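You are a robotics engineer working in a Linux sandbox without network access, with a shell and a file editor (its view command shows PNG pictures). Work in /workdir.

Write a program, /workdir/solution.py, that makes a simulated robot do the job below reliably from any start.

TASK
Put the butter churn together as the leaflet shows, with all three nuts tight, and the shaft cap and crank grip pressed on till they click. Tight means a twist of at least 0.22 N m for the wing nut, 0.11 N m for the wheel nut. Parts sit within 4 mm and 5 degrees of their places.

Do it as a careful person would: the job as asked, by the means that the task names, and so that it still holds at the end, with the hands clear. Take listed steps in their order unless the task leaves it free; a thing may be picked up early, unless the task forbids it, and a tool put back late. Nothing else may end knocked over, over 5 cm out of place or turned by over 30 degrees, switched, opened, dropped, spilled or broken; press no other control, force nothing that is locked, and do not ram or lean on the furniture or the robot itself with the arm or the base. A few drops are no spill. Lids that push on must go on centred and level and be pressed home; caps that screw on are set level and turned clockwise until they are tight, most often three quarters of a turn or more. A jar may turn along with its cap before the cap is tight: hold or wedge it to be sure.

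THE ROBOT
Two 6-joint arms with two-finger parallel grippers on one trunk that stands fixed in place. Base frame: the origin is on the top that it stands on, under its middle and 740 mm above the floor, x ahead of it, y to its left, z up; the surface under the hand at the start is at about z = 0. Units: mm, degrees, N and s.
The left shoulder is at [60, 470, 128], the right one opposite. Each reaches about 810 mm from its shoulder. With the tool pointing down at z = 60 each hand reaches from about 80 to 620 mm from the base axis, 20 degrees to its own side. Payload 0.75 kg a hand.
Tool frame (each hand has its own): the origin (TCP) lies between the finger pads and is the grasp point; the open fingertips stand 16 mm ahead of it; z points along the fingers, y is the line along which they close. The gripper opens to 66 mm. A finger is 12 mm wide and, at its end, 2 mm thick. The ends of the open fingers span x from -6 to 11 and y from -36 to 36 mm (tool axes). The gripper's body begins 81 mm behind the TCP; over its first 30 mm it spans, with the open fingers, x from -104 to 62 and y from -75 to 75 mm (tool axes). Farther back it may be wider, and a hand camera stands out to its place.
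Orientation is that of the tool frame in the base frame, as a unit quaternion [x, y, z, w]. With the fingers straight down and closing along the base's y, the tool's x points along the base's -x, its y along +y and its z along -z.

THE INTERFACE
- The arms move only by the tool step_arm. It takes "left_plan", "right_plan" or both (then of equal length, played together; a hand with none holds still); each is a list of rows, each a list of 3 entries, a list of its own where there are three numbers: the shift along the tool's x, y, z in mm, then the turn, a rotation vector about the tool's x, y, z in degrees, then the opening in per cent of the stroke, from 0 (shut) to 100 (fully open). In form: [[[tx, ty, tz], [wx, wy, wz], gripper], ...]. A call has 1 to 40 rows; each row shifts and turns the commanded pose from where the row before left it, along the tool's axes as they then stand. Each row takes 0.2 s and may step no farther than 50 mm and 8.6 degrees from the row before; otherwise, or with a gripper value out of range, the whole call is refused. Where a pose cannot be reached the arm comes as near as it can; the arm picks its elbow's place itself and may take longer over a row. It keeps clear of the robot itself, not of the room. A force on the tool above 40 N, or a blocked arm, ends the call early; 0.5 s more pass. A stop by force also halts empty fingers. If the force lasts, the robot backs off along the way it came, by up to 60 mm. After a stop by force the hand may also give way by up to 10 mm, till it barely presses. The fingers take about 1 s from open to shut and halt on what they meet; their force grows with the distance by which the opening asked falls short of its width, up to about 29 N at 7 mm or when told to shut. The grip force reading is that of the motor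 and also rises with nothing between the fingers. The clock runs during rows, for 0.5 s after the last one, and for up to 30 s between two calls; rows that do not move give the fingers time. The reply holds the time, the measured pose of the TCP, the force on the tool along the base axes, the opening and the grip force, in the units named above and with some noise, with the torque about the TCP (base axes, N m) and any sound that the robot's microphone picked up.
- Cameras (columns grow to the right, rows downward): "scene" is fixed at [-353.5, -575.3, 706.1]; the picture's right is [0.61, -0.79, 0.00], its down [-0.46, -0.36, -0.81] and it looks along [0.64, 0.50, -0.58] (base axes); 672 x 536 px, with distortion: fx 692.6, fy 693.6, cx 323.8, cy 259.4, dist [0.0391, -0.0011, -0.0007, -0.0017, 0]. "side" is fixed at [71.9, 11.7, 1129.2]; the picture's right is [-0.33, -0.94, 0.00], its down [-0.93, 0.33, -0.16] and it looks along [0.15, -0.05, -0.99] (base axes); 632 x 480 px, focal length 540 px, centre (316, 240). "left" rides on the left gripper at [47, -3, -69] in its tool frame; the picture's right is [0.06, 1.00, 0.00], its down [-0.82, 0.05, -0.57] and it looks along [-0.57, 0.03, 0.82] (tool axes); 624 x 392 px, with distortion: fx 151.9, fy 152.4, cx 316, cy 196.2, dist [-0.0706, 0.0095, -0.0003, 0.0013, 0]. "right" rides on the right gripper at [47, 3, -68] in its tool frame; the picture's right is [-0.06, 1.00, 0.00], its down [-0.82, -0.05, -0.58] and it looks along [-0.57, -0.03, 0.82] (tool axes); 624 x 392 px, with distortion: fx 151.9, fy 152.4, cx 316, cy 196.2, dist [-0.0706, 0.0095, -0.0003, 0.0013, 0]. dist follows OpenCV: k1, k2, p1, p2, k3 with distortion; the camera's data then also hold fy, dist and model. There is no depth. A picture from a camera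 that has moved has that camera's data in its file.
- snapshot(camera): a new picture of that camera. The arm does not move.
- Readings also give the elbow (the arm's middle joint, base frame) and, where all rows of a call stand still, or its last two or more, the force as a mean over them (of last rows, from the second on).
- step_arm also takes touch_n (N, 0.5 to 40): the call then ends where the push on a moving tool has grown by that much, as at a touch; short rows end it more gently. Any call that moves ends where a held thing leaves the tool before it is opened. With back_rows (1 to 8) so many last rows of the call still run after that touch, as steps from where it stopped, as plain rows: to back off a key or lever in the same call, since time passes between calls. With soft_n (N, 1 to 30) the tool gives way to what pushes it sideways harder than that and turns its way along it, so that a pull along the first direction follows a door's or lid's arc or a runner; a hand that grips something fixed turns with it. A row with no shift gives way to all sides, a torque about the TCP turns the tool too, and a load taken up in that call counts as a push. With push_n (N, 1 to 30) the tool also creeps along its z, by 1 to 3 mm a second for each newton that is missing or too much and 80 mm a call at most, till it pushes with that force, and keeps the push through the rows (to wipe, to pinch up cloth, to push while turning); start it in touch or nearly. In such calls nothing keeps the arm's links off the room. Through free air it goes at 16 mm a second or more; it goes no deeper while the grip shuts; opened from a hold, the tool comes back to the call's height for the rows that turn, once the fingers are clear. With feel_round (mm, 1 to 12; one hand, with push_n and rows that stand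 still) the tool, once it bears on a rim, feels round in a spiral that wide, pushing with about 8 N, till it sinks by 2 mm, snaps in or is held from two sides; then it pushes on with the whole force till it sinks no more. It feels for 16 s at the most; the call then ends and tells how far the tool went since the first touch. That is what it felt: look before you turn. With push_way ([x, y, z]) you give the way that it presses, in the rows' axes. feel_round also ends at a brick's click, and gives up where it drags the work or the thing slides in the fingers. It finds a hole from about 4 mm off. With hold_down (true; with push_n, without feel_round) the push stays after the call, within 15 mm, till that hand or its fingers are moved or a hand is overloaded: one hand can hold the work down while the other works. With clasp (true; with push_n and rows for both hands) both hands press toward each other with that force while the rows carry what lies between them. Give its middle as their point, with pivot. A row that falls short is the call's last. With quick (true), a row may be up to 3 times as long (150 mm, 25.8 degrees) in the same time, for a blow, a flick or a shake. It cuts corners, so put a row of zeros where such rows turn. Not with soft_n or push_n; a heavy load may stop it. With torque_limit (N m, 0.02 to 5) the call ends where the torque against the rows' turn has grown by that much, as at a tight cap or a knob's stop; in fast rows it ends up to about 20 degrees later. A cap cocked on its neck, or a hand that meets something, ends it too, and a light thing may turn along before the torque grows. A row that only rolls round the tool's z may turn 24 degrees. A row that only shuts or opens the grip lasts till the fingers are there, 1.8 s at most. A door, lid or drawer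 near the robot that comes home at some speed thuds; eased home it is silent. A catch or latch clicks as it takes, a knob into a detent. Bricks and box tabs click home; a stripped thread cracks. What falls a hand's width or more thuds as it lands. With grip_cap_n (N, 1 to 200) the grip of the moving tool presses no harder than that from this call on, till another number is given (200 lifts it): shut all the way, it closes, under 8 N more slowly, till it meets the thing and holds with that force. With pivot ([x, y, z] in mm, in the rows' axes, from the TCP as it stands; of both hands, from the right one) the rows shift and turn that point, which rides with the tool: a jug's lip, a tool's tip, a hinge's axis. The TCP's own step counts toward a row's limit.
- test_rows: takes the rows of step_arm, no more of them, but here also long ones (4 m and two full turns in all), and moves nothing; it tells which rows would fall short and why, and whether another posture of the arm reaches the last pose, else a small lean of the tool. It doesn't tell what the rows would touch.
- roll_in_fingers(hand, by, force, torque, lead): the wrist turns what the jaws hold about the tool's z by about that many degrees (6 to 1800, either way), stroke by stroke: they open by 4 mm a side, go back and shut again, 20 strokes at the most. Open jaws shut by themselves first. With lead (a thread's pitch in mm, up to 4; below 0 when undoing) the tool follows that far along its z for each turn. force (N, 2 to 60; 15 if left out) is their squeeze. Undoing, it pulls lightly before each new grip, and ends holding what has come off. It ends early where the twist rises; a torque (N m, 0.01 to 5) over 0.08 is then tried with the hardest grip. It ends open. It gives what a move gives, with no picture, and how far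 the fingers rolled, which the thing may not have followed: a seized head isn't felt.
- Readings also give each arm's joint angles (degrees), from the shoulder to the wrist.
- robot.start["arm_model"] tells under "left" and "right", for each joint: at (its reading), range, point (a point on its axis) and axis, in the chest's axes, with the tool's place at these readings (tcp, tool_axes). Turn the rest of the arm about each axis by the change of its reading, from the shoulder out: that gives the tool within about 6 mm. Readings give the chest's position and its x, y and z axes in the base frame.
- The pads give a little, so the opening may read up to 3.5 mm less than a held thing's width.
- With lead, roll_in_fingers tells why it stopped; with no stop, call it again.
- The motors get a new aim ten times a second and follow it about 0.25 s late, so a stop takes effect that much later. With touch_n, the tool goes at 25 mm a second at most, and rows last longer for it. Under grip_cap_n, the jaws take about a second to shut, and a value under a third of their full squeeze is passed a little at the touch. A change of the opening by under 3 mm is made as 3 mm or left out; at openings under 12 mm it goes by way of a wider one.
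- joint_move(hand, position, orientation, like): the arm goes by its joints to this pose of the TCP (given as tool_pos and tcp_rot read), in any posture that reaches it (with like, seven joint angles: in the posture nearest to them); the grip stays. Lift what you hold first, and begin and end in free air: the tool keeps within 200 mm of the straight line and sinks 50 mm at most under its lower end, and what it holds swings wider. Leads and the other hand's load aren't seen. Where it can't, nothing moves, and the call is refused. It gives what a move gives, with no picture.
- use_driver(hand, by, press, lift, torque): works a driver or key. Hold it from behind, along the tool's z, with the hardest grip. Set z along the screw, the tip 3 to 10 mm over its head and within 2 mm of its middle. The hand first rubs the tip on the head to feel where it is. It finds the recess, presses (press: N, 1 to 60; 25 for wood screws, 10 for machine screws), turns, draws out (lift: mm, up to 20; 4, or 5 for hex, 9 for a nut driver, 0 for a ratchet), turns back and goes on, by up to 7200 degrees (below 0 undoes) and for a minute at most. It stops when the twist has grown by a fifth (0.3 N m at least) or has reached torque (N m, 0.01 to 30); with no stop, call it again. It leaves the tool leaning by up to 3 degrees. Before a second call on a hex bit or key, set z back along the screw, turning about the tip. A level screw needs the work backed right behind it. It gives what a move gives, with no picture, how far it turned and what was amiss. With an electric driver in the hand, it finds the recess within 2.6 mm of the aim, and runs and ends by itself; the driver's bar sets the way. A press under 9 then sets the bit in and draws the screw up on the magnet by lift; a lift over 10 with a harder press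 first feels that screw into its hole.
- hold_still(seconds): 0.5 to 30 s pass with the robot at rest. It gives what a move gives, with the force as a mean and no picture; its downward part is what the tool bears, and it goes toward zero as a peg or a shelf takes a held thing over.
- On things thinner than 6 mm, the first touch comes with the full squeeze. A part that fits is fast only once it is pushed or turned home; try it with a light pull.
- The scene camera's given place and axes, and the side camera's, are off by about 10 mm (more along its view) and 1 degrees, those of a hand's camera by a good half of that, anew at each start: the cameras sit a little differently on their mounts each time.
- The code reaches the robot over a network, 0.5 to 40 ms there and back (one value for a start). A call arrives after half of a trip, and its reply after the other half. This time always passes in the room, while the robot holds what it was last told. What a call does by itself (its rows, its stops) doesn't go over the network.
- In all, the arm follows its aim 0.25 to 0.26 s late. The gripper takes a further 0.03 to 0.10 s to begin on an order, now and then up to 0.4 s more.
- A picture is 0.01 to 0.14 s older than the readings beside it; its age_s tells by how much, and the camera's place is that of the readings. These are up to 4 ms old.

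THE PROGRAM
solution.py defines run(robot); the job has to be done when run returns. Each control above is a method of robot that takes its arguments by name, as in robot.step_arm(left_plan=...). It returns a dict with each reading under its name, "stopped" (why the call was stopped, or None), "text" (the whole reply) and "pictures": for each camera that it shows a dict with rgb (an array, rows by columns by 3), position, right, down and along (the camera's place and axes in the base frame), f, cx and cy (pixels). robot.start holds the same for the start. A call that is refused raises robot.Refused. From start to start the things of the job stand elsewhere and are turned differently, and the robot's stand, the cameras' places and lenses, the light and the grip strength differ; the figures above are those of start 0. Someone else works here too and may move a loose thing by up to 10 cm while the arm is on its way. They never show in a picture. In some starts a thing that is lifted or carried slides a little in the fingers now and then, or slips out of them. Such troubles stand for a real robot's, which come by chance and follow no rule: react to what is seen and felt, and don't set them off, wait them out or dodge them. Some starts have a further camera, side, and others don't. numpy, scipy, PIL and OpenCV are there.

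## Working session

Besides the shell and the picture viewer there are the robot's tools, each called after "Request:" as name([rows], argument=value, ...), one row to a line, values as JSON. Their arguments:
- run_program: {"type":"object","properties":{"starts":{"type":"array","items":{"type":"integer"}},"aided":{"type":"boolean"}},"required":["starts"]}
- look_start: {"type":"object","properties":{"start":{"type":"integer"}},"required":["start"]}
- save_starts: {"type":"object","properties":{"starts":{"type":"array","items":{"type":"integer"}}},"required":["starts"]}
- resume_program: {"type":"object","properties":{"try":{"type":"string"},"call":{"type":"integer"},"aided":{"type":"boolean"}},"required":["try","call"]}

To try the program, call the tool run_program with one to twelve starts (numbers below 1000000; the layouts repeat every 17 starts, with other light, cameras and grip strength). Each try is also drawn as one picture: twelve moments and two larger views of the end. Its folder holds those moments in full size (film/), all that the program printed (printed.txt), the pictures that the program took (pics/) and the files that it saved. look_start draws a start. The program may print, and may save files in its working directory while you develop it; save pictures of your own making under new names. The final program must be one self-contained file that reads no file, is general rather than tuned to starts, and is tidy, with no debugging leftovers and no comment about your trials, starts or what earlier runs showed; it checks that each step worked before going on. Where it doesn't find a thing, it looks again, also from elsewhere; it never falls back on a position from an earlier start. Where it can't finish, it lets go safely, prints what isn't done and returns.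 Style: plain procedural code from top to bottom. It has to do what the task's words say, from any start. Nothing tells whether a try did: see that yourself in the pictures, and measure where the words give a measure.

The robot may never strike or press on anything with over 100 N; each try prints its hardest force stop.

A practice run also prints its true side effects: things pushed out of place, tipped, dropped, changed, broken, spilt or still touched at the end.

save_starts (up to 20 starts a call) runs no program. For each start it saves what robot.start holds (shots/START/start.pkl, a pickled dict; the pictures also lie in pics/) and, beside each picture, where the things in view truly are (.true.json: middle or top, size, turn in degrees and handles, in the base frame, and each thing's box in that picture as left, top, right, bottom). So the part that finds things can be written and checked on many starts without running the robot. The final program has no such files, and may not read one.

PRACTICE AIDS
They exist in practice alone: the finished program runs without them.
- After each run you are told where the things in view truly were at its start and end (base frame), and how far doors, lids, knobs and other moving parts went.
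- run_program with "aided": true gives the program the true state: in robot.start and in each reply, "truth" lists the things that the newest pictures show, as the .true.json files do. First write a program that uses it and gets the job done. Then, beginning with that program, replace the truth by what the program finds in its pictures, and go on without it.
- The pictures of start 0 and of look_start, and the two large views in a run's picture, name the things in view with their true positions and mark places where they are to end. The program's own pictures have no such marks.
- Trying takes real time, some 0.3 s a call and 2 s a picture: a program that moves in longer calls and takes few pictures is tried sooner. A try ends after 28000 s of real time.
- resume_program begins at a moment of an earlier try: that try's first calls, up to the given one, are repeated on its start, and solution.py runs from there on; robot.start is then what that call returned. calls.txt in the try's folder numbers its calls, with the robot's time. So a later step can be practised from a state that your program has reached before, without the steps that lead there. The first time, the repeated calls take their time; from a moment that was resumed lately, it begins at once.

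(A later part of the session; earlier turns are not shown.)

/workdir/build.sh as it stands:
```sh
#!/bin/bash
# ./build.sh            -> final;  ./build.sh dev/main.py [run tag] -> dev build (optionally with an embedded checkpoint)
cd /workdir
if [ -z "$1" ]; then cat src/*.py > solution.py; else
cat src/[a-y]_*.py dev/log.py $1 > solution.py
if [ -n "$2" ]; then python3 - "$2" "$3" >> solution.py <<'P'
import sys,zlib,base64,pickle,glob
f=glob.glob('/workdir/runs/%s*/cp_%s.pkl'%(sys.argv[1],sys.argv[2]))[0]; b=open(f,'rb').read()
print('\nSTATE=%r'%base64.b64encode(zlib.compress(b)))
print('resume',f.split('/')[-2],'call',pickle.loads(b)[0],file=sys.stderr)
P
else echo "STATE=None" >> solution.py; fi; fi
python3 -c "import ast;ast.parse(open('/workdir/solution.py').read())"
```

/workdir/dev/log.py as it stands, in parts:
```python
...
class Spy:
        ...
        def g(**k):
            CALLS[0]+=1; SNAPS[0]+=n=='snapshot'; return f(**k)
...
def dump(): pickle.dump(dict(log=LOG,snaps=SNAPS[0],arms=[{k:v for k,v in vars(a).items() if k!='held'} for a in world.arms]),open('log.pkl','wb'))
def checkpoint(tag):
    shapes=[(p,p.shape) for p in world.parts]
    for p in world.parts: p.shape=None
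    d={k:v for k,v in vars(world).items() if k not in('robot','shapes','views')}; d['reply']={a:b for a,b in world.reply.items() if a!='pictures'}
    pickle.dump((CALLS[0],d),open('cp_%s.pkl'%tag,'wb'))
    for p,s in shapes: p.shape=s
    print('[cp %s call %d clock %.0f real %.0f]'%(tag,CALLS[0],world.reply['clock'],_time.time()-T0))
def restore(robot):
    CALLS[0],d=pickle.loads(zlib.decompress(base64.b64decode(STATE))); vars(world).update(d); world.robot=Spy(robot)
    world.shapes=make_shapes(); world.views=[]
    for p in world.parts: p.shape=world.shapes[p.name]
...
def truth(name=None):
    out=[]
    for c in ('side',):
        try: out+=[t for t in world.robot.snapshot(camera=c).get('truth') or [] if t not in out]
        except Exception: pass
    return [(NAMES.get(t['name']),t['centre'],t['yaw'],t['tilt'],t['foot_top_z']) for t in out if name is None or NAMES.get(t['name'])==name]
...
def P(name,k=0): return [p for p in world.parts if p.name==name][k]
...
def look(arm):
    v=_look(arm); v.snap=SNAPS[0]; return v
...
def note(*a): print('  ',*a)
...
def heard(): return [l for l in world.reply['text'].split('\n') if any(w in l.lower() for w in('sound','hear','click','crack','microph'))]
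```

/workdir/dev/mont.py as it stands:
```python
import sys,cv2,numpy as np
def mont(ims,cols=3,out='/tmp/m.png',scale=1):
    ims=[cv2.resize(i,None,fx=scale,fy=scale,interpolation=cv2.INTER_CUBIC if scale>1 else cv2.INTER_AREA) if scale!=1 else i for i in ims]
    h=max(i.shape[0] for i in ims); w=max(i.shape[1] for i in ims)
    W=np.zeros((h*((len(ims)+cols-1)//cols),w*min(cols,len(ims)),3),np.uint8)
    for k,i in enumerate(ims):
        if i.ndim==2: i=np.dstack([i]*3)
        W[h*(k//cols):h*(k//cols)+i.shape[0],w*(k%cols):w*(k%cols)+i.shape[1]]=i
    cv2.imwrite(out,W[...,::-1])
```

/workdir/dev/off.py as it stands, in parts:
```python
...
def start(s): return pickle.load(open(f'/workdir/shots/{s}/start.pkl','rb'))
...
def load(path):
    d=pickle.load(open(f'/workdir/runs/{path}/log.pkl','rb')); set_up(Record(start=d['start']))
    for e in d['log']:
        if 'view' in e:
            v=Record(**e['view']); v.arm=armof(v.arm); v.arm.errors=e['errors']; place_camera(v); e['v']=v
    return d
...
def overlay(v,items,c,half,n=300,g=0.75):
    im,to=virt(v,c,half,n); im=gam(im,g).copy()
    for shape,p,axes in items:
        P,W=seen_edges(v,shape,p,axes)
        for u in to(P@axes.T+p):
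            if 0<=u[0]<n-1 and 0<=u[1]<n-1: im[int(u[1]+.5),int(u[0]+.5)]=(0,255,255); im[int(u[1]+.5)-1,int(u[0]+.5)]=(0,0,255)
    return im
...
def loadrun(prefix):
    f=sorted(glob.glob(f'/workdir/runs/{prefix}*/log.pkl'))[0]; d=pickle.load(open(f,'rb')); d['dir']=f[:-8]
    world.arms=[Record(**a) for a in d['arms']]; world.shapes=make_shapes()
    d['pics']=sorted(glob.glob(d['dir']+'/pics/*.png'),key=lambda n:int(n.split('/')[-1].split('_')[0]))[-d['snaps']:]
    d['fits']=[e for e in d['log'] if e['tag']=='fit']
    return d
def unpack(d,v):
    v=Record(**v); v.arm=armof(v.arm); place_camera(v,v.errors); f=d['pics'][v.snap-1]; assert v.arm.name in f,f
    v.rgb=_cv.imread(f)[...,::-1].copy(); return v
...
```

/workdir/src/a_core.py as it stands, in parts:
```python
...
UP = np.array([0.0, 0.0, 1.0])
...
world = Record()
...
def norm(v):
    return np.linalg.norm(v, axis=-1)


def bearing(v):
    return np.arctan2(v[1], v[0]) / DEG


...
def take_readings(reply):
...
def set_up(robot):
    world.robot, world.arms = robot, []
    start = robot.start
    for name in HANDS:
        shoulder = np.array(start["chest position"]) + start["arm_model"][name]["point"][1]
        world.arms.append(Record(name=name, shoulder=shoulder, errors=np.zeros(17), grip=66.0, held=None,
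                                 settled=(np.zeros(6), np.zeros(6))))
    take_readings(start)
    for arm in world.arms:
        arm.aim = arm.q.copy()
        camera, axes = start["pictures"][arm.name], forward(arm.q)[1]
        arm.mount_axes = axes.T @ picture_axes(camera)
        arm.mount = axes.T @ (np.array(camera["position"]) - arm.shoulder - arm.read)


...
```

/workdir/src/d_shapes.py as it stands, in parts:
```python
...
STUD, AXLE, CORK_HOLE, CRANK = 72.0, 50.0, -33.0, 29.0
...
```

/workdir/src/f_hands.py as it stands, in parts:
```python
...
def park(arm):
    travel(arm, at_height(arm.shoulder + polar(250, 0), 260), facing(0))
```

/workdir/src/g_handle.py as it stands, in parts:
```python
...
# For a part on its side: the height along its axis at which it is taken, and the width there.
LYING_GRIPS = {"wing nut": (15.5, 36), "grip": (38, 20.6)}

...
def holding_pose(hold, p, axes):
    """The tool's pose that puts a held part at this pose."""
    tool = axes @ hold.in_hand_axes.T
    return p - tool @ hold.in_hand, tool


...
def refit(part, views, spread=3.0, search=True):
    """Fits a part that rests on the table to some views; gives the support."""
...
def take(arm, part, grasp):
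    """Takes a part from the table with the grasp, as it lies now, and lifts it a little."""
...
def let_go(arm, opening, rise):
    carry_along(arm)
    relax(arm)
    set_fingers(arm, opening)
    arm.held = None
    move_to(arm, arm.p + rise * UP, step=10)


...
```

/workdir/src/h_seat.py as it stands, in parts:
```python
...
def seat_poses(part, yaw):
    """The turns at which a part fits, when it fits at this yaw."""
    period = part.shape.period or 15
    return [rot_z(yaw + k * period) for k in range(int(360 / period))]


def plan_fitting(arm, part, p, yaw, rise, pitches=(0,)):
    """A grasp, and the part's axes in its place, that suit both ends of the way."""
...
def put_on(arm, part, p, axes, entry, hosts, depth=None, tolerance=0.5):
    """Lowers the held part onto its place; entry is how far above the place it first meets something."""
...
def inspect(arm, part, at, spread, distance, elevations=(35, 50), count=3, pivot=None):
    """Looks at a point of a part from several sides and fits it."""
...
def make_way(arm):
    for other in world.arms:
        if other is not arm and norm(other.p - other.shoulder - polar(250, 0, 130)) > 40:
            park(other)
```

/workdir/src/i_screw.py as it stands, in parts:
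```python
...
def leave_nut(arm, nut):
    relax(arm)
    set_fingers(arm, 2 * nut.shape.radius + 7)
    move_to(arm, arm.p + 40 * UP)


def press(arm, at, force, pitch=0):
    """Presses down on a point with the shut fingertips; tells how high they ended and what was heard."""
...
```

Request:
resume_program(try="032_start9", call=1079, aided=true)

```text
start 9: the program ran to its end; ended at 1872 s after 103 calls; force stops 0; side effects: ch keeper is still touched; picture: runs/033_start9/film.png
truly, at the start (base frame, mm): churn base middle [330.0, 13.0, 74.0], turned -93.0 degrees; churn jar middle [329.0, 239.0, 56.0], turned -6.0 degrees; churn shaft middle [450.0, 180.0, 83.0], turned -90.0 degrees; churn paddle middle [545.0, 288.0, 15.0], turned -66.0 degrees; churn paddle middle [499.0, 448.0, 15.0], turned 19.0 degrees; seal ring middle [338.0, 422.0, 7.0], turned 133.0 degrees; churn lid middle [302.0, -211.0, 28.0], turned -90.0 degrees; small pinion middle [418.0, -346.0, 8.0], turned 45.0 degrees; spacer bush middle [430.0, -228.0, 6.0], turned 157.0 degrees; crank wheel middle [609.0, -457.0, 14.0], turned 40.0 degrees; cork stopper middle [221.0, 174.0, 13.0], turned 16.0 degrees; wing nut middle [448.0, -28.0, 8.0], turned 122.0 degrees; wing nut middle [511.0, -425.0, 8.0], turned 8.0 degrees; shaft cap middle [200.0, 292.0, 8.0], turned -69.0 degrees; wheel nut middle [593.0, -309.0, 11.0], turned -77.0 degrees; crank grip middle [130.0, -68.0, 10.0], turned 177.0 degrees
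truly, at the end (base frame, mm): churn base middle [315.0, 67.0, 74.0], turned -74.0 degrees; churn jar middle [316.0, 66.0, 66.0], turned -56.0 degrees; churn paddle middle [316.0, 66.0, 62.0], turned 98.0 degrees; churn paddle middle [316.0, 67.0, 92.0], turned -82.0 degrees; seal ring middle [317.0, 65.0, 118.0], turned 95.0 degrees; churn lid middle [320.0, 69.0, 152.0], turned -74.0 degrees; small pinion middle [317.0, 68.0, 159.0], turned -172.0 degrees; crank wheel middle [365.0, 81.0, 165.0], turned 101.0 degrees; cork stopper middle [285.0, 59.0, 140.0], turned -149.0 degrees; wing nut middle [296.0, 137.0, 149.0], turned -175.0 degrees; wing nut middle [335.0, -2.0, 149.0], turned -80.0 degrees; shaft cap middle [316.0, 68.0, 175.0], turned -70.0 degrees; wheel nut middle [366.0, 81.0, 183.0], turned 136.0 degrees; crank grip middle [130.0, -68.0, 10.0], turned 177.0 degrees; leaflet middle [631.0, -50.0, 133.0], turned -84.0 degrees
 -0.04 25.34] [-0.27  0.   -0.4 ] 0.62 2 [365.77  78.86 175.4 ]
   1607 None [0.08 0.1  0.12] 22.1 [365.77  78.86 174.64] [('wheel nut', [366.0, 80.0, 184.0], -38.0, 0, [173.0, 195.0])]
   afresh 22.3 -119.6 [ 3.08 -0.04 25.21] [-0.08  0.01 -0.53] 0.60 1 [365.85  79.46 174.61]
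   1876 None [ 0.03 -0.12  0.15] 22.1 [365.85  79.46 173.87] [('wheel nut', [366.0, 81.0, 184.0], 54.0, 0, [173.0, 195.0])]
   afresh 22.3 -120.6 [ 3.14 -0.24 25.06] [ 0.09 -0.01 -0.17] 0.61 2 [366.5   80.69 173.85]
   2145 None [0.11 0.05 0.29] 22.3 [366.5   80.69 173.11] [('wheel nut', [366.0, 81.0, 183.0], 144.0, 0, [172.0, 194.0])]
   afresh 22.3 -123.2 [ 4.99 -0.04 24.73] [-0.02 -0.08 -0.38] 0.56 1 [366.22  80.48 173.08]
   2152 stopped in row 3 (left hand): the torque grew by the amount asked; the commanded pose is now the measured one [ 0.15  0.03 -0.31] 22.3 [366.22  80.48 173.06] [('wheel nut', [366.0, 81.0, 183.0], 140.0, 0, [172.0, 194.0])]
[cp wn_snug call 1154 clock 1855 real 239]
   -115.0 1.53 [0.1  0.01 0.31] 22.3 [] [('wheel nut', [366.0, 81.0, 183.0], 139.0, 0, [172.0, 194.0])]
   -111.9 1.50 [0.12 0.06 0.36] 22.3 [] [('wheel nut', [366.0, 81.0, 183.0], 136.0, 0, [172.0, 194.0])]
   -109.1 1.64 [-0.08 -0.04  0.4 ] 22.3 [] [('wheel nut', [366.0, 81.0, 183.0], 136.0, 0, [172.0, 194.0])]
   -105.9 1.45 [-0.04 -0.06  0.36] 22.3 [] [('wheel nut', [366.0, 81.0, 183.0], 136.0, 0, [172.0, 194.0])]
   -103.0 1.60 [-0.03 -0.08  0.35] 22.1 [] [('wheel nut', [366.0, 81.0, 183.0], 136.0, 0, [172.0, 194.0])]
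   -100.0 1.61 [-0.06 -0.09  0.35] 22.3 [] [('wheel nut', [366.0, 81.0, 183.0], 136.0, 0, [172.0, 194.0])]
   -96.8 1.38 [-0.08 -0.07  0.35] 22.3 [] [('wheel nut', [366.0, 81.0, 183.0], 136.0, 0, [172.0, 194.0])]
   -94.3 1.94 [-0.08 -0.1   0.44] 22.3 [] [('wheel nut', [366.0, 81.0, 183.0], 136.0, 0, [172.0, 194.0])]
   -91.1 1.73 [0.06 0.1  0.36] 22.3 [] [('wheel nut', [366.0, 81.0, 183.0], 136.0, 0, [172.0, 194.0])]
   -88.3 1.93 [ 0.01 -0.03  0.31] 22.1 [] [('wheel nut', [366.0, 81.0, 183.0], 136.0, 0, [172.0, 194.0])]
   -85.0 1.57 [-0.16 -0.19  0.24] 22.3 [] [('wheel nut', [366.0, 81.0, 183.0], 136.0, 0, [172.0, 194.0])]
   -82.1 1.71 [0.04 0.02 0.36] 22.3 [] [('wheel nut', [366.0, 81.0, 183.0], 136.0, 0, [172.0, 194.0])]
   -78.9 1.46 [-0.1  -0.09  0.39] 22.1 [] [('wheel nut', [366.0, 81.0, 183.0], 136.0, 0, [172.0, 194.0])]
   -76.4 1.99 [0.   0.   0.44] 22.3 [] [('wheel nut', [366.0, 81.0, 183.0], 136.0, 0, [172.0, 194.0])]
[cp wn_tight call 1182 clock 1872 real 268]
```

```bash
cd /workdir && head -40 runs/033_start9/printed.txt | cut -c1-220
```

```text
   gauge [-0.6   0.39  0.02] miss [0.04 0.34 0.71] part [-0.57  0.73 17.71] [('wheel nut', [362.0, 76.0, 201.0], 133.0, 1, [189.0, 212.0])]
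   entered [ 1.49 -0.14  7.19] 12 [ 10.3 -11.2   5. ]
   down [ 1.59 -0.2   7.06] [ 9.6 -9.8  7.2] [('wheel nut', [364.0, 75.0, 189.0], 133.0, 0, [178.0, 200.0])]
[cp wn_on call 1088 clock 1667 real 42]
   264 None [-0.17  0.04  0.14] 22.3 [363.24  74.53 178.46] [('wheel nut', [364.0, 76.0, 188.0], -132.0, 0, [177.0, 199.0])]
   pull [-0.1  0.1  0.1] [-1.2  2.1 -6.9]
   pull [-0.29  0.41  0.3 ] [ -1.    4.8 -11.6]
   pull [-0.99  1.32  0.85] [ -4.4   5.  -12.4]
   pull [-2.4   1.73  2.08] [ -5.5   7.6 -16.7]
   pull [0.71 2.53 0.32] [ 8.4 -8.   5.1] [('wheel nut', [365.0, 78.0, 188.0], -133.0, 0, [177.0, 199.0])]
   afresh 21.8 -115.1 [ 3.51 -0.09 28.4 ] [ 0.51 -0.19  0.25] 0.54 2 [364.85  77.1  178.45]
   528 None [0.32 0.03 0.11] 21.8 [364.85  77.1  177.71] [('wheel nut', [365.0, 78.0, 187.0], -37.0, 0, [176.0, 198.0])]
   afresh 22.1 -119.8 [ 3.38 -0.48 25.53] [ 0.19 -0.37  3.33] 0.59 0 [365.16  77.1  177.7 ]
   797 None [0.37 0.06 0.11] 22.1 [365.16  77.1  176.95] [('wheel nut', [365.0, 78.0, 187.0], 54.0, 0, [176.0, 198.0])]
   afresh 22.3 -119.8 [ 3.55 -0.22 25.06] [ 0.16 -0.53  2.88] 0.56 0 [365.19  77.34 176.93]
   1065 None [0.28 0.   0.06] 22.3 [365.19  77.34 176.19] [('wheel nut', [365.0, 78.0, 186.0], 146.0, 0, [175.0, 197.0])]
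   afresh 22.3 -120.1 [ 4.3  -0.44 24.65] [ 0.45 -0.32  3.77] 0.55 0 [365.24  77.26 176.17]
   1333 None [0.33 0.07 0.08] 22.3 [365.24  77.26 175.42] [('wheel nut', [365.0, 80.0, 185.0], -123.0, 0, [174.0, 196.0])]
   afresh 22.1 -124.8 [ 4.83 -0.04 25.34] [-0.27  0.   -0.4 ] 0.62 2 [365.77  78.86 175.4 ]
   1607 None [0.08 0.1  0.12] 22.1 [365.77  78.86 174.64] [('wheel nut', [366.0, 80.0, 184.0], -38.0, 0, [173.0, 195.0])]
   afresh 22.3 -119.6 [ 3.08 -0.04 25.21] [-0.08  0.01 -0.53] 0.60 1 [365.85  79.46 174.61]
   1876 None [ 0.03 -0.12  0.15] 22.1 [365.85  79.46 173.87] [('wheel nut', [366.0, 81.0, 184.0], 54.0, 0, [173.0, 195.0])]
   afresh 22.3 -120.6 [ 3.14 -0.24 25.06] [ 0.09 -0.01 -0.17] 0.61 2 [366.5   80.69 173.85]
   2145 None [0.11 0.05 0.29] 22.3 [366.5   80.69 173.11] [('wheel nut', [366.0, 81.0, 183.0], 144.0, 0, [172.0, 194.0])]
   afresh 22.3 -123.2 [ 4.99 -0.04 24.73] [-0.02 -0.08 -0.38] 0.56 1 [366.22  80.48 173.08]
   2152 stopped in row 3 (left hand): the torque grew by the amount asked; the commanded pose is now the measured one [ 0.15  0.03 -0.31] 22.3 [366.22  80.48 173.06] [('wheel nut', [366.0, 81.0, 183.0], 140.0, 0, [172.0,
[cp wn_snug call 1154 clock 1855 real 239]
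   -115.0 1.53 [0.1  0.01 0.31] 22.3 [] [('wheel nut', [366.0, 81.0, 183.0], 139.0, 0, [172.0, 194.0])]
   -111.9 1.50 [0.12 0.06 0.36] 22.3 [] [('wheel nut', [366.0, 81.0, 183.0], 136.0, 0, [172.0, 194.0])]
   -109.1 1.64 [-0.08 -0.04  0.4 ] 22.3 [] [('wheel nut', [366.0, 81.0, 183.0], 136.0, 0, [172.0, 194.0])]
   -105.9 1.45 [-0.04 -0.06  0.36] 22.3 [] [('wheel nut', [366.0, 81.0, 183.0], 136.0, 0, [172.0, 194.0])]
   -103.0 1.60 [-0.03 -0.08  0.35] 22.1 [] [('wheel nut', [366.0, 81.0, 183.0], 136.0, 0, [172.0, 194.0])]
   -100.0 1.61 [-0.06 -0.09  0.35] 22.3 [] [('wheel nut', [366.0, 81.0, 183.0], 136.0, 0, [172.0, 194.0])]
   -96.8 1.38 [-0.08 -0.07  0.35] 22.3 [] [('wheel nut', [366.0, 81.0, 183.0], 136.0, 0, [172.0, 194.0])]
   -94.3 1.94 [-0.08 -0.1   0.44] 22.3 [] [('wheel nut', [366.0, 81.0, 183.0], 136.0, 0, [172.0, 194.0])]
   -91.1 1.73 [0.06 0.1  0.36] 22.3 [] [('wheel nut', [366.0, 81.0, 183.0], 136.0, 0, [172.0, 194.0])]
   -88.3 1.93 [ 0.01 -0.03  0.31] 22.1 [] [('wheel nut', [366.0, 81.0, 183.0], 136.0, 0, [172.0, 194.0])]
   -85.0 1.57 [-0.16 -0.19  0.24] 22.3 [] [('wheel nut', [366.0, 81.0, 183.0], 136.0, 0, [172.0, 194.0])]
   -82.1 1.71 [0.04 0.02 0.36] 22.3 [] [('wheel nut', [366.0, 81.0, 183.0], 136.0, 0, [172.0, 194.0])]
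   -78.9 1.46 [-0.1  -0.09  0.39] 22.1 [] [('wheel nut', [366.0, 81.0, 183.0], 136.0, 0, [172.0, 194.0])]
```

```bash
cd /workdir
sed -i 's/"grip": (38, 20.6)}/"grip": (15, 15)}/' src/g_handle.py
cat > dev/m18.py <<'E'
def follow_lid(V,sp=3):
    d=P('lid'); p0,A0=d.p,d.axes; s=refit(d,V,sp); T=d.axes@A0.T
    for q in world.parts:
        if q is not d and q.name!='wheel nut' and norm((q.p-p0)[:2])<80: q.p=d.p+T@(q.p-p0); q.axes=T@q.axes
    note('lid',d.p,bearing(d.axes[:,0]),s)
def run(robot):
  try:
    restore(robot); L,R=world.arms; rb=world.robot; arm=L
    b=P("base"); d=P('lid'); s=P('shaft'); w=P('wheel'); n=P('wheel nut'); g=P('grip')
    leave_nut(L,n); follow_lid([look(L)],4)
    V,sup=inspect(L,w,[CRANK/2,0,15],[1,1,1,1,1,4],110,(40,55),2); note(w.p,bearing(w.axes[:,0]),sup,truth('wheel'))
    seat=w.p+w.axes@[CRANK,0,12]
    plans=[pl for a in world.arms for pl in [plan_fitting(a,g,seat,0,25,(39,-39,20,-20,0))] if pl]
    for pl in plans: note(pl[0],pl[1].name,pl[2].pitch,holding_pose(pl[2],seat,pl[3])[1][:,2])
    _,arm,gr,A=min(plans,key=lambda p:p[0]); make_way(arm); take(arm,g,gr); note(g.p,g.axes[:,2],truth('grip')); checkpoint('grip_up')
    put_on(arm,g,seat,A,15,[d,w],depth=-1,tolerance=.4); note(heard()); checkpoint('grip_down')
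    let_go(arm,gr.opening,50); note(truth('grip')); checkpoint('grip_on'); g.p=seat; g.axes=np.eye(3)
    make_way(L); press(L,seat+48*UP,30); note(truth('grip'),truth('wheel'),truth('base')); park(L)
    checkpoint('grip')
  finally: dump()
E
./build.sh dev/m18.py 033 wn_tight
```

```text
resume 033_start9 call 1182
```

Request:
resume_program(try="033_start9", call=1182, aided=true)

```text
start 9: the program crashed; ended at 1943 s after 50 calls; force stops 0; side effects: ch grip is still touched; picture: runs/034_start9/film.png
truly, at the start (base frame, mm): churn base middle [330.0, 13.0, 74.0], turned -93.0 degrees; churn jar middle [329.0, 239.0, 56.0], turned -6.0 degrees; churn shaft middle [450.0, 180.0, 83.0], turned -90.0 degrees; churn paddle middle [545.0, 288.0, 15.0], turned -66.0 degrees; churn paddle middle [499.0, 448.0, 15.0], turned 19.0 degrees; seal ring middle [338.0, 422.0, 7.0], turned 133.0 degrees; churn lid middle [302.0, -211.0, 28.0], turned -90.0 degrees; small pinion middle [418.0, -346.0, 8.0], turned 45.0 degrees; spacer bush middle [430.0, -228.0, 6.0], turned 157.0 degrees; crank wheel middle [609.0, -457.0, 14.0], turned 40.0 degrees; cork stopper middle [221.0, 174.0, 13.0], turned 16.0 degrees; wing nut middle [448.0, -28.0, 8.0], turned 122.0 degrees; wing nut middle [511.0, -425.0, 8.0], turned 8.0 degrees; shaft cap middle [200.0, 292.0, 8.0], turned -69.0 degrees; wheel nut middle [593.0, -309.0, 11.0], turned -77.0 degrees; crank grip middle [130.0, -68.0, 10.0], turned 177.0 degrees
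truly, at the end (base frame, mm): churn base middle [315.0, 67.0, 74.0], turned -74.0 degrees; churn jar middle [316.0, 66.0, 66.0], turned -56.0 degrees; churn paddle middle [316.0, 66.0, 62.0], turned 98.0 degrees; churn paddle middle [316.0, 67.0, 92.0], turned -82.0 degrees; seal ring middle [317.0, 65.0, 118.0], turned 95.0 degrees; churn lid middle [320.0, 69.0, 152.0], turned -74.0 degrees; small pinion middle [317.0, 68.0, 159.0], turned -172.0 degrees; spacer bush middle [366.0, 81.0, 145.0], turned -153.0 degrees; crank wheel middle [366.0, 81.0, 165.0], turned 101.0 degrees; cork stopper middle [285.0, 59.0, 140.0], turned -149.0 degrees; wing nut middle [296.0, 137.0, 149.0], turned -175.0 degrees; wing nut middle [335.0, -2.0, 149.0], turned -80.0 degrees; shaft cap middle [316.0, 68.0, 175.0], turned -70.0 degrees; wheel nut middle [366.0, 81.0, 183.0], turned 136.0 degrees; crank grip middle [362.0, 107.0, 218.0], turned 81.0 degrees; leaflet middle [631.0, -50.0, 133.0], turned -84.0 degrees
] -74.69955584987864 0.6351335436095553
   fit#1 wheel n2 [365.79  81.29 151.13] d [ 0.18 -0.21  0.13] [ 0.28  0.2  -0.12] s 0.55
   [365.79  81.29 151.13] 100.68692735066746 0.5540275893806944 [('wheel', [365.0, 81.0, 165.0], 101.0, 0, [151.0, 178.0])]
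   30.748315632098482 left 0 [-0.   -1.   -0.07]
   48.9400128979307 right -20 [-0.24  0.88 -0.41]
   fit#2 grip n1 [105.72 -65.37   8.33] d [-0.38  1.38  0.  ] [ 0.   -0.   -0.52] s 0.76
   at grasp [-0.01 -0.98 -0.41]
   fit#3 grip n2 [105.9  -65.35   8.33] d [0.19 0.02 0.  ] [-0.   -0.   -0.38] s 0.72
   opening 15.5 33.1
   fit#4 grip n1 [108.51 -71.39  41.4 ] d [ 0.22 -0.15  0.16] [-0.13  0.48 -0.  ] s 0.77
   [108.4  -71.26  41.15] [ 1.   -0.06  0.07] [('grip', [133.0, -73.0, 43.0], 108.0, 86, [28.0, 57.0])]
[cp grip_up call 1204 clock 1900 real 216]
   fit#5 grip n1 [359.93 109.42 185.45] d [-0.02  0.07 -0.16] [ 0.12  0.01 -0.14] s 0.72
   gauge [-0.5  -0.76  0.13] miss [-0.32 -0.16 -0.44] part [-0.82 -0.93 19.56] [('grip', [359.0, 107.0, 207.0], 79.0, 1, [183.0, 231.0])]
   entered [-0.52 -1.99 13.33] 15 [0.7 0.3 5.8]
   fit#6 grip n1 [360.29 108.76 184.82] d [0.02 0.18 0.08] [ 0.55  0.   -0.1 ] s 0.77
   gauge [ 0.2  -1.24  0.33] miss [ 0.3  -0.23 -0.21] part [ 0.49 -1.46 19.79] [('grip', [360.0, 107.0, 207.0], 79.0, 1, [183.0, 231.0])]
   entered [ 0.51 -1.97 13.19] 15 [1.2 0.6 6.4]
   fit#7 grip n1 [360.97 109.77 184.53] d [ 0.05  0.16 -0.09] [ 0.47  0.   -0.04] s 0.76
   gauge [ 0.29 -1.14  0.28] miss [-0.13 -0.29 -0.29] part [ 0.16 -1.42 19.71] [('grip', [360.0, 107.0, 207.0], 80.0, 1, [183.0, 231.0])]
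   entered [ 0.46 -2.28 13.04] 15 [0.4 0.  6.3]
   fit#8 grip n1 [361.69 109.1  184.28] d [-0.03  0.17 -0.07] [ 0.51  0.01 -0.04] s 0.73
   gauge [ 0.25 -1.24  0.33] miss [ 0.18  0.34 -0.92] part [ 0.44 -0.9  19.08] [('grip', [361.0, 108.0, 207.0], 80.0, 1, [183.0, 231.0])]
   entered [ 0.54 -1.83 12.57] 15 [0.2 1.  4.7]
Traceback (most recent call last):
  File "solution.py", line 1498, in run
    put_on(arm,g,seat,A,15,[d,w],depth=-1,tolerance=.4); note(heard()); checkpoint('grip_down')
    ~~~~~~^^^^^^^^^^^^^^^^^^^^^^^^^^^^^^^^^^^^^^^^^^^^^
  File "solution.py", line 1260, in put_on
    raise Trouble("the %s does not go on" % part.name)
<run_path>.Trouble: the grip does not go on
```

```bash
cd /workdir && head -14 runs/034_start9/printed.txt | cut -c1-220
```

```text
   fit#0 lid n1 [316.9   68.22 125.13] d [2.47 4.51 0.  ] [0.   0.   2.81] s 0.64
   lid [316.9   68.22 125.13] -74.69955584987864 0.6351335436095553
   fit#1 wheel n2 [365.79  81.29 151.13] d [ 0.18 -0.21  0.13] [ 0.28  0.2  -0.12] s 0.55
   [365.79  81.29 151.13] 100.68692735066746 0.5540275893806944 [('wheel', [365.0, 81.0, 165.0], 101.0, 0, [151.0, 178.0])]
   30.748315632098482 left 0 [-0.   -1.   -0.07]
   48.9400128979307 right -20 [-0.24  0.88 -0.41]
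   fit#2 grip n1 [105.72 -65.37   8.33] d [-0.38  1.38  0.  ] [ 0.   -0.   -0.52] s 0.76
   at grasp [-0.01 -0.98 -0.41]
   fit#3 grip n2 [105.9  -65.35   8.33] d [0.19 0.02 0.  ] [-0.   -0.   -0.38] s 0.72
   opening 15.5 33.1
   fit#4 grip n1 [108.51 -71.39  41.4 ] d [ 0.22 -0.15  0.16] [-0.13  0.48 -0.  ] s 0.77
   [108.4  -71.26  41.15] [ 1.   -0.06  0.07] [('grip', [133.0, -73.0, 43.0], 108.0, 86, [28.0, 57.0])]
[cp grip_up call 1204 clock 1900 real 216]
   fit#5 grip n1 [359.93 109.42 185.45] d [-0.02  0.07 -0.16] [ 0.12  0.01 -0.14] s 0.72
```

```bash
cd /workdir && cat > dev/m19.py <<'E'
def brief(): return [l for l in world.reply['text'].split('\n') if not any(l.startswith(k) for k in('right','chest','left_j','left_el','left j','left_o','left_g','left_t'))]
def run(robot):
  try:
    restore(robot); L,R=world.arms; rb=world.robot; arm=L
    b=P("base"); d=P('lid'); s=P('shaft'); w=P('wheel'); n=P('wheel nut'); g=P('grip')
    seat=w.p+w.axes@[CRANK,0,12]
    A=min(seat_poses(g,0),key=lambda A:holding_pose(g,seat,A)[1][1,2])
    try: put_on(arm,g,seat,A,20,[d,w],depth=11,tolerance=.4)
    except Trouble as e: print(e)
    checkpoint('grip_stall'); p0=arm.p
    take_readings(rb.step_arm(left_plan=[[[0,0,0],[0,0,0],0]]*3,push_n=6,feel_round=4,push_way=(arm.axes.T@-UP).tolist()))
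    note(arm.p-p0,brief(),truth('grip'),truth('base'),[k for k in world.reply])
    for k in range(2):
        take_readings(rb.step_arm(left_plan=[[[0,0,0],[0,0,0],0]]*3)); note(arm.p-p0,arm.force)
    checkpoint('felt')
    take_readings(rb.step_arm(left_plan=[[[0,0,0],[0,0,0],60]]*5)); note(arm.p-p0,arm.force,truth('grip'))
  finally: dump()
E
./build.sh dev/m19.py 034 grip_up
```

```text
resume 034_start9 call 1204
```

Request:
resume_program(try="034_start9", call=1204, aided=true)

```text
start 9: the program ran to its end; ended at 1947 s after 22 calls; force stops 0; side effects: none; picture: runs/035_start9/film.png
truly, at the start (base frame, mm): churn base middle [330.0, 13.0, 74.0], turned -93.0 degrees; churn jar middle [329.0, 239.0, 56.0], turned -6.0 degrees; churn shaft middle [450.0, 180.0, 83.0], turned -90.0 degrees; churn paddle middle [545.0, 288.0, 15.0], turned -66.0 degrees; churn paddle middle [499.0, 448.0, 15.0], turned 19.0 degrees; seal ring middle [338.0, 422.0, 7.0], turned 133.0 degrees; churn lid middle [302.0, -211.0, 28.0], turned -90.0 degrees; small pinion middle [418.0, -346.0, 8.0], turned 45.0 degrees; spacer bush middle [430.0, -228.0, 6.0], turned 157.0 degrees; crank wheel middle [609.0, -457.0, 14.0], turned 40.0 degrees; cork stopper middle [221.0, 174.0, 13.0], turned 16.0 degrees; wing nut middle [448.0, -28.0, 8.0], turned 122.0 degrees; wing nut middle [511.0, -425.0, 8.0], turned 8.0 degrees; shaft cap middle [200.0, 292.0, 8.0], turned -69.0 degrees; wheel nut middle [593.0, -309.0, 11.0], turned -77.0 degrees; crank grip middle [130.0, -68.0, 10.0], turned 177.0 degrees
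truly, at the end (base frame, mm): churn base middle [315.0, 67.0, 74.0], turned -74.0 degrees; churn jar middle [316.0, 66.0, 66.0], turned -56.0 degrees; churn paddle middle [316.0, 66.0, 62.0], turned 98.0 degrees; churn paddle middle [316.0, 66.0, 92.0], turned -82.0 degrees; seal ring middle [317.0, 65.0, 118.0], turned 95.0 degrees; churn lid middle [320.0, 69.0, 152.0], turned -74.0 degrees; small pinion middle [316.0, 67.0, 159.0], turned -177.0 degrees; spacer bush middle [366.0, 81.0, 145.0], turned -149.0 degrees; crank wheel middle [366.0, 81.0, 165.0], turned 106.0 degrees; cork stopper middle [285.0, 59.0, 140.0], turned -149.0 degrees; wing nut middle [296.0, 137.0, 149.0], turned -175.0 degrees; wing nut middle [335.0, -2.0, 149.0], turned -80.0 degrees; shaft cap middle [317.0, 68.0, 175.0], turned -71.0 degrees; wheel nut middle [366.0, 81.0, 183.0], turned 136.0 degrees; crank grip middle [358.0, 109.0, 189.0], turned 65.0 degrees; leaflet middle [631.0, -50.0, 133.0], turned -84.0 degrees
   fit#0 grip n1 [359.72 109.5  189.62] d [-0.01  0.04 -0.09] [ 0.02  0.01 -0.13] s 0.76
   gauge [-0.45 -0.95  0.31] miss [0.64 0.56 0.22] part [ 0.19 -0.39 25.22] [('grip', [360.0, 108.0, 213.0], 80.0, 1, [188.0, 237.0])]
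   entered [-1.15 -0.81 14.01] 20 [0.1 0.6 3.7]
   down [-0.88 -1.19 13.04] [-1.1  1.7  6.4] [('grip', [359.0, 108.0, 201.0], 79.0, 1, [177.0, 225.0])]
[cp grip_stall call 1219 clock 1933 real 27]
   [-0.99 -1.29 -8.25] ['clock: 1942.4', 'left_contact_force: [-0.5, 0.3, -1.5]', 'left_mean force: [-1.53, 0.1, 7.39]', 'left_moment: [-0.03, -0.1, -0.04]', 'the left tool went since the first touch: [-1.0, -1.3, -8.3]', 'stopped in row 3 (left hand): it sank and bears again, or is held from two sides; the commanded pose is now the measured one'] [('grip', [358.0, 105.0, 195.0], 77.0, 14, [168.0, 221.0])] [('base', [315.0, 67.0, 74.0], -74.0, 0, [0.0, 148.0])] ['stopped', 'text', 'clock', 'left_tool_pos', 'left_tcp_rot', 'left_contact_force', 'left_mean force', 'left_moment', 'left_opening', 'left_grip_force', 'left_joint angles', 'left_elbow', 'right_tool_pos', 'right_tcp_rot', 'right_contact_force', 'right_mean force', 'right_moment', 'right_opening', 'right_grip_force', 'right_joint angles', 'right_elbow', "left joints allow a turn about the tool's z of", 'the left tool went since the first touch', 'chest position', 'chest axes', 'stopped in row 3 (left hand)', 'truth', 'pictures']
   [-0.97 -1.27 -8.17] [-0.3  1.  -1. ]
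   [-0.86 -1.27 -8.08] [-0.2  0.2 -0.4]
[cp felt call 1224 clock 1945 real 46]
   [-0.85 -1.35 -8.76] [-0.7  0.3 -1.1] [('grip', [358.0, 109.0, 189.0], 65.0, 0, [165.0, 213.0])]
```

```bash
cd /workdir/dev && python3 - <<'E'
from off import *
d=loadrun('035'); e=d['fits'][0]; ims=[]
c,st=pickle.load(open(d['dir']+'/cp_grip_stall.pkl','rb'))
v=unpack(d,e['views'][0]); print(v.eye)
items=[(world.shapes[p.name],p.p,p.axes) for p in st['parts'] if p.name in('lid','wheel','wheel nut','cap')]+[(world.shapes['grip'],*e['out'][:2])]
ims=[overlay(v,items,np.array([362,100,175.]),50,640),cv2.resize(v.rgb,None,fx=1,fy=1)]
mont(ims,2)
E
```

```text
[352.97 186.13 158.07]
```

View /tmp/m.png

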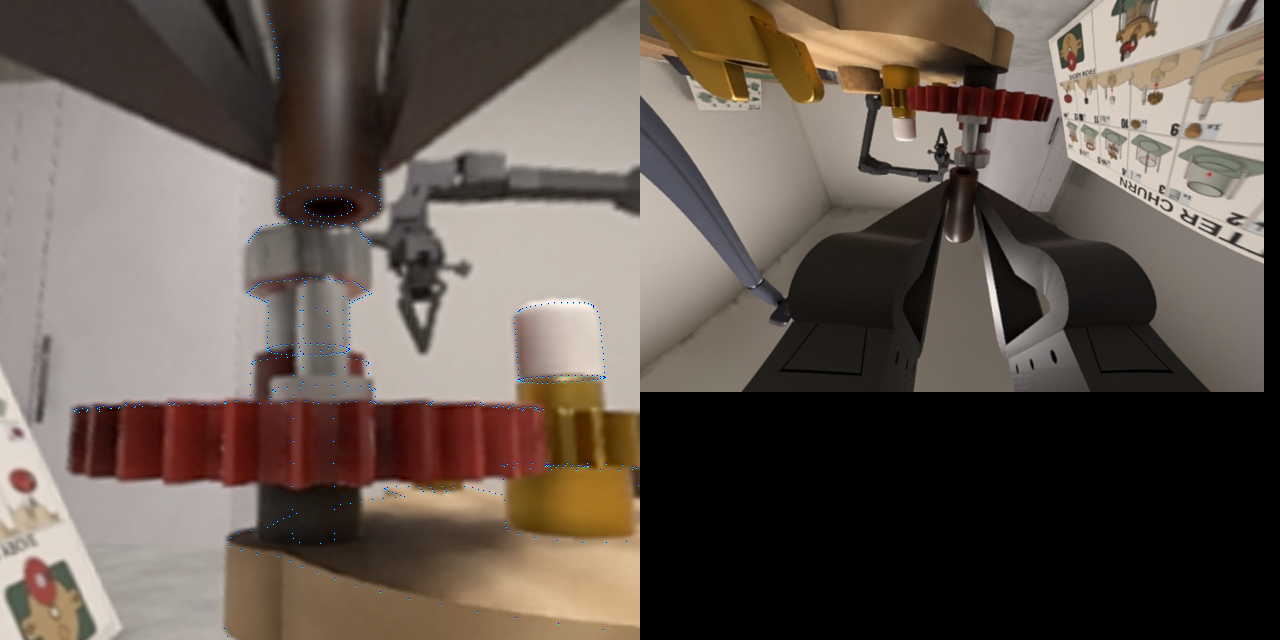

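```bash
cd /workdir
cd dev && python3 - <<'E'
from off import *
ims=[]
for s in [19,36,1,3,4,5,6,8,12]:
    st=start(s); ims.append(cv2.resize(st['pictures']['scene']['rgb'],(500,400),interpolation=cv2.INTER_AREA)); cv2.putText(ims[-1],str(s),(5,20),0,.7,(255,255,0),2)
mont(ims,3)
for s in [0,1,19,36]+list(range(3,17)):
    st=start(s); print(s,st['left_tool_pos'],st['right_tool_pos'],list(st['pictures']),st['pictures']['left']['rgb'].shape,round(st['pictures']['left']['f']),np.round(st['arm_model']['left']['point'][1]))
E
```

```text
0 [331.0, 121.8, 212.3] [353.3, -221.8, 213.7] ['scene', 'right', 'left', 'side'] (392, 624, 3) 152 [ 60. 470.   0.]
1 [277.4, 79.5, 267.0] [347.1, -232.3, 213.5] ['scene', 'right', 'left', 'side'] (392, 624, 3) 152 [ 60. 470.   0.]
19 [288.5, -4.9, 211.9] [292.6, -299.7, 345.3] ['scene', 'right', 'left', 'side'] (392, 624, 3) 152 [ 60. 470.   0.]
36 [287.6, 0.7, 211.7] [378.9, -379.8, 264.5] ['scene', 'right', 'left', 'side'] (392, 624, 3) 152 [ 60. 470.   0.]
3 [346.8, 63.2, 235.9] [297.5, -191.2, 252.9] ['scene', 'right', 'left', 'side'] (392, 624, 3) 152 [ 60. 470.   0.]
4 [311.3, 167.9, 262.1] [329.7, -122.9, 247.0] ['scene', 'right', 'left', 'side'] (392, 624, 3) 152 [ 60. 470.   0.]
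5 [341.6, 87.3, 212.0] [344.4, -236.6, 241.3] ['scene', 'right', 'left', 'side'] (392, 624, 3) 152 [ 60. 470.   0.]
6 [336.4, 107.5, 212.9] [307.6, -173.0, 256.9] ['scene', 'right', 'left', 'side'] (392, 624, 3) 152 [ 60. 470.   0.]
7 [334.6, 110.3, 213.2] [366.3, -199.9, 214.4] ['scene', 'right', 'left', 'side'] (392, 624, 3) 152 [ 60. 470.   0.]
8 [343.6, 74.2, 211.2] [315.7, -157.7, 245.3] ['scene', 'right', 'left', 'side'] (392, 624, 3) 152 [ 60. 470.   0.]
9 [286.9, 15.2, 211.4] [326.3, -260.8, 240.2] ['scene', 'right', 'left', 'side'] (392, 624, 3) 152 [ 60. 470.   0.]
10 [304.8, 180.0, 261.8] [338.6, -93.9, 212.2] ['scene', 'right', 'left', 'side'] (392, 624, 3) 152 [ 60. 470.   0.]
11 [346.5, 62.4, 212.8] [305.9, -176.4, 280.8] ['scene', 'right', 'left', 'side'] (392, 624, 3) 152 [ 60. 470.   0.]
12 [344.6, 70.9, 212.5] [333.5, -251.7, 259.5] ['scene', 'right', 'left', 'side'] (392, 624, 3) 152 [ 60. 470.   0.]
13 [334.5, 111.8, 212.6] [331.5, -119.0, 212.9] ['scene', 'right', 'left', 'side'] (392, 624, 3) 152 [ 60. 470.   0.]
14 [338.3, 99.1, 213.4] [289.4, -202.3, 283.5] ['scene', 'right', 'left', 'side'] (392, 624, 3) 152 [ 60. 470.   0.]
15 [328.2, 130.5, 241.0] [300.4, -186.6, 294.3] ['scene', 'right', 'left', 'side'] (392, 624, 3) 152 [ 60. 470.   0.]
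16 [288.2, -7.4, 213.7] [310.5, -397.1, 256.9] ['scene', 'right', 'left', 'side'] (392, 624, 3) 152 [ 60. 470.   0.]
```

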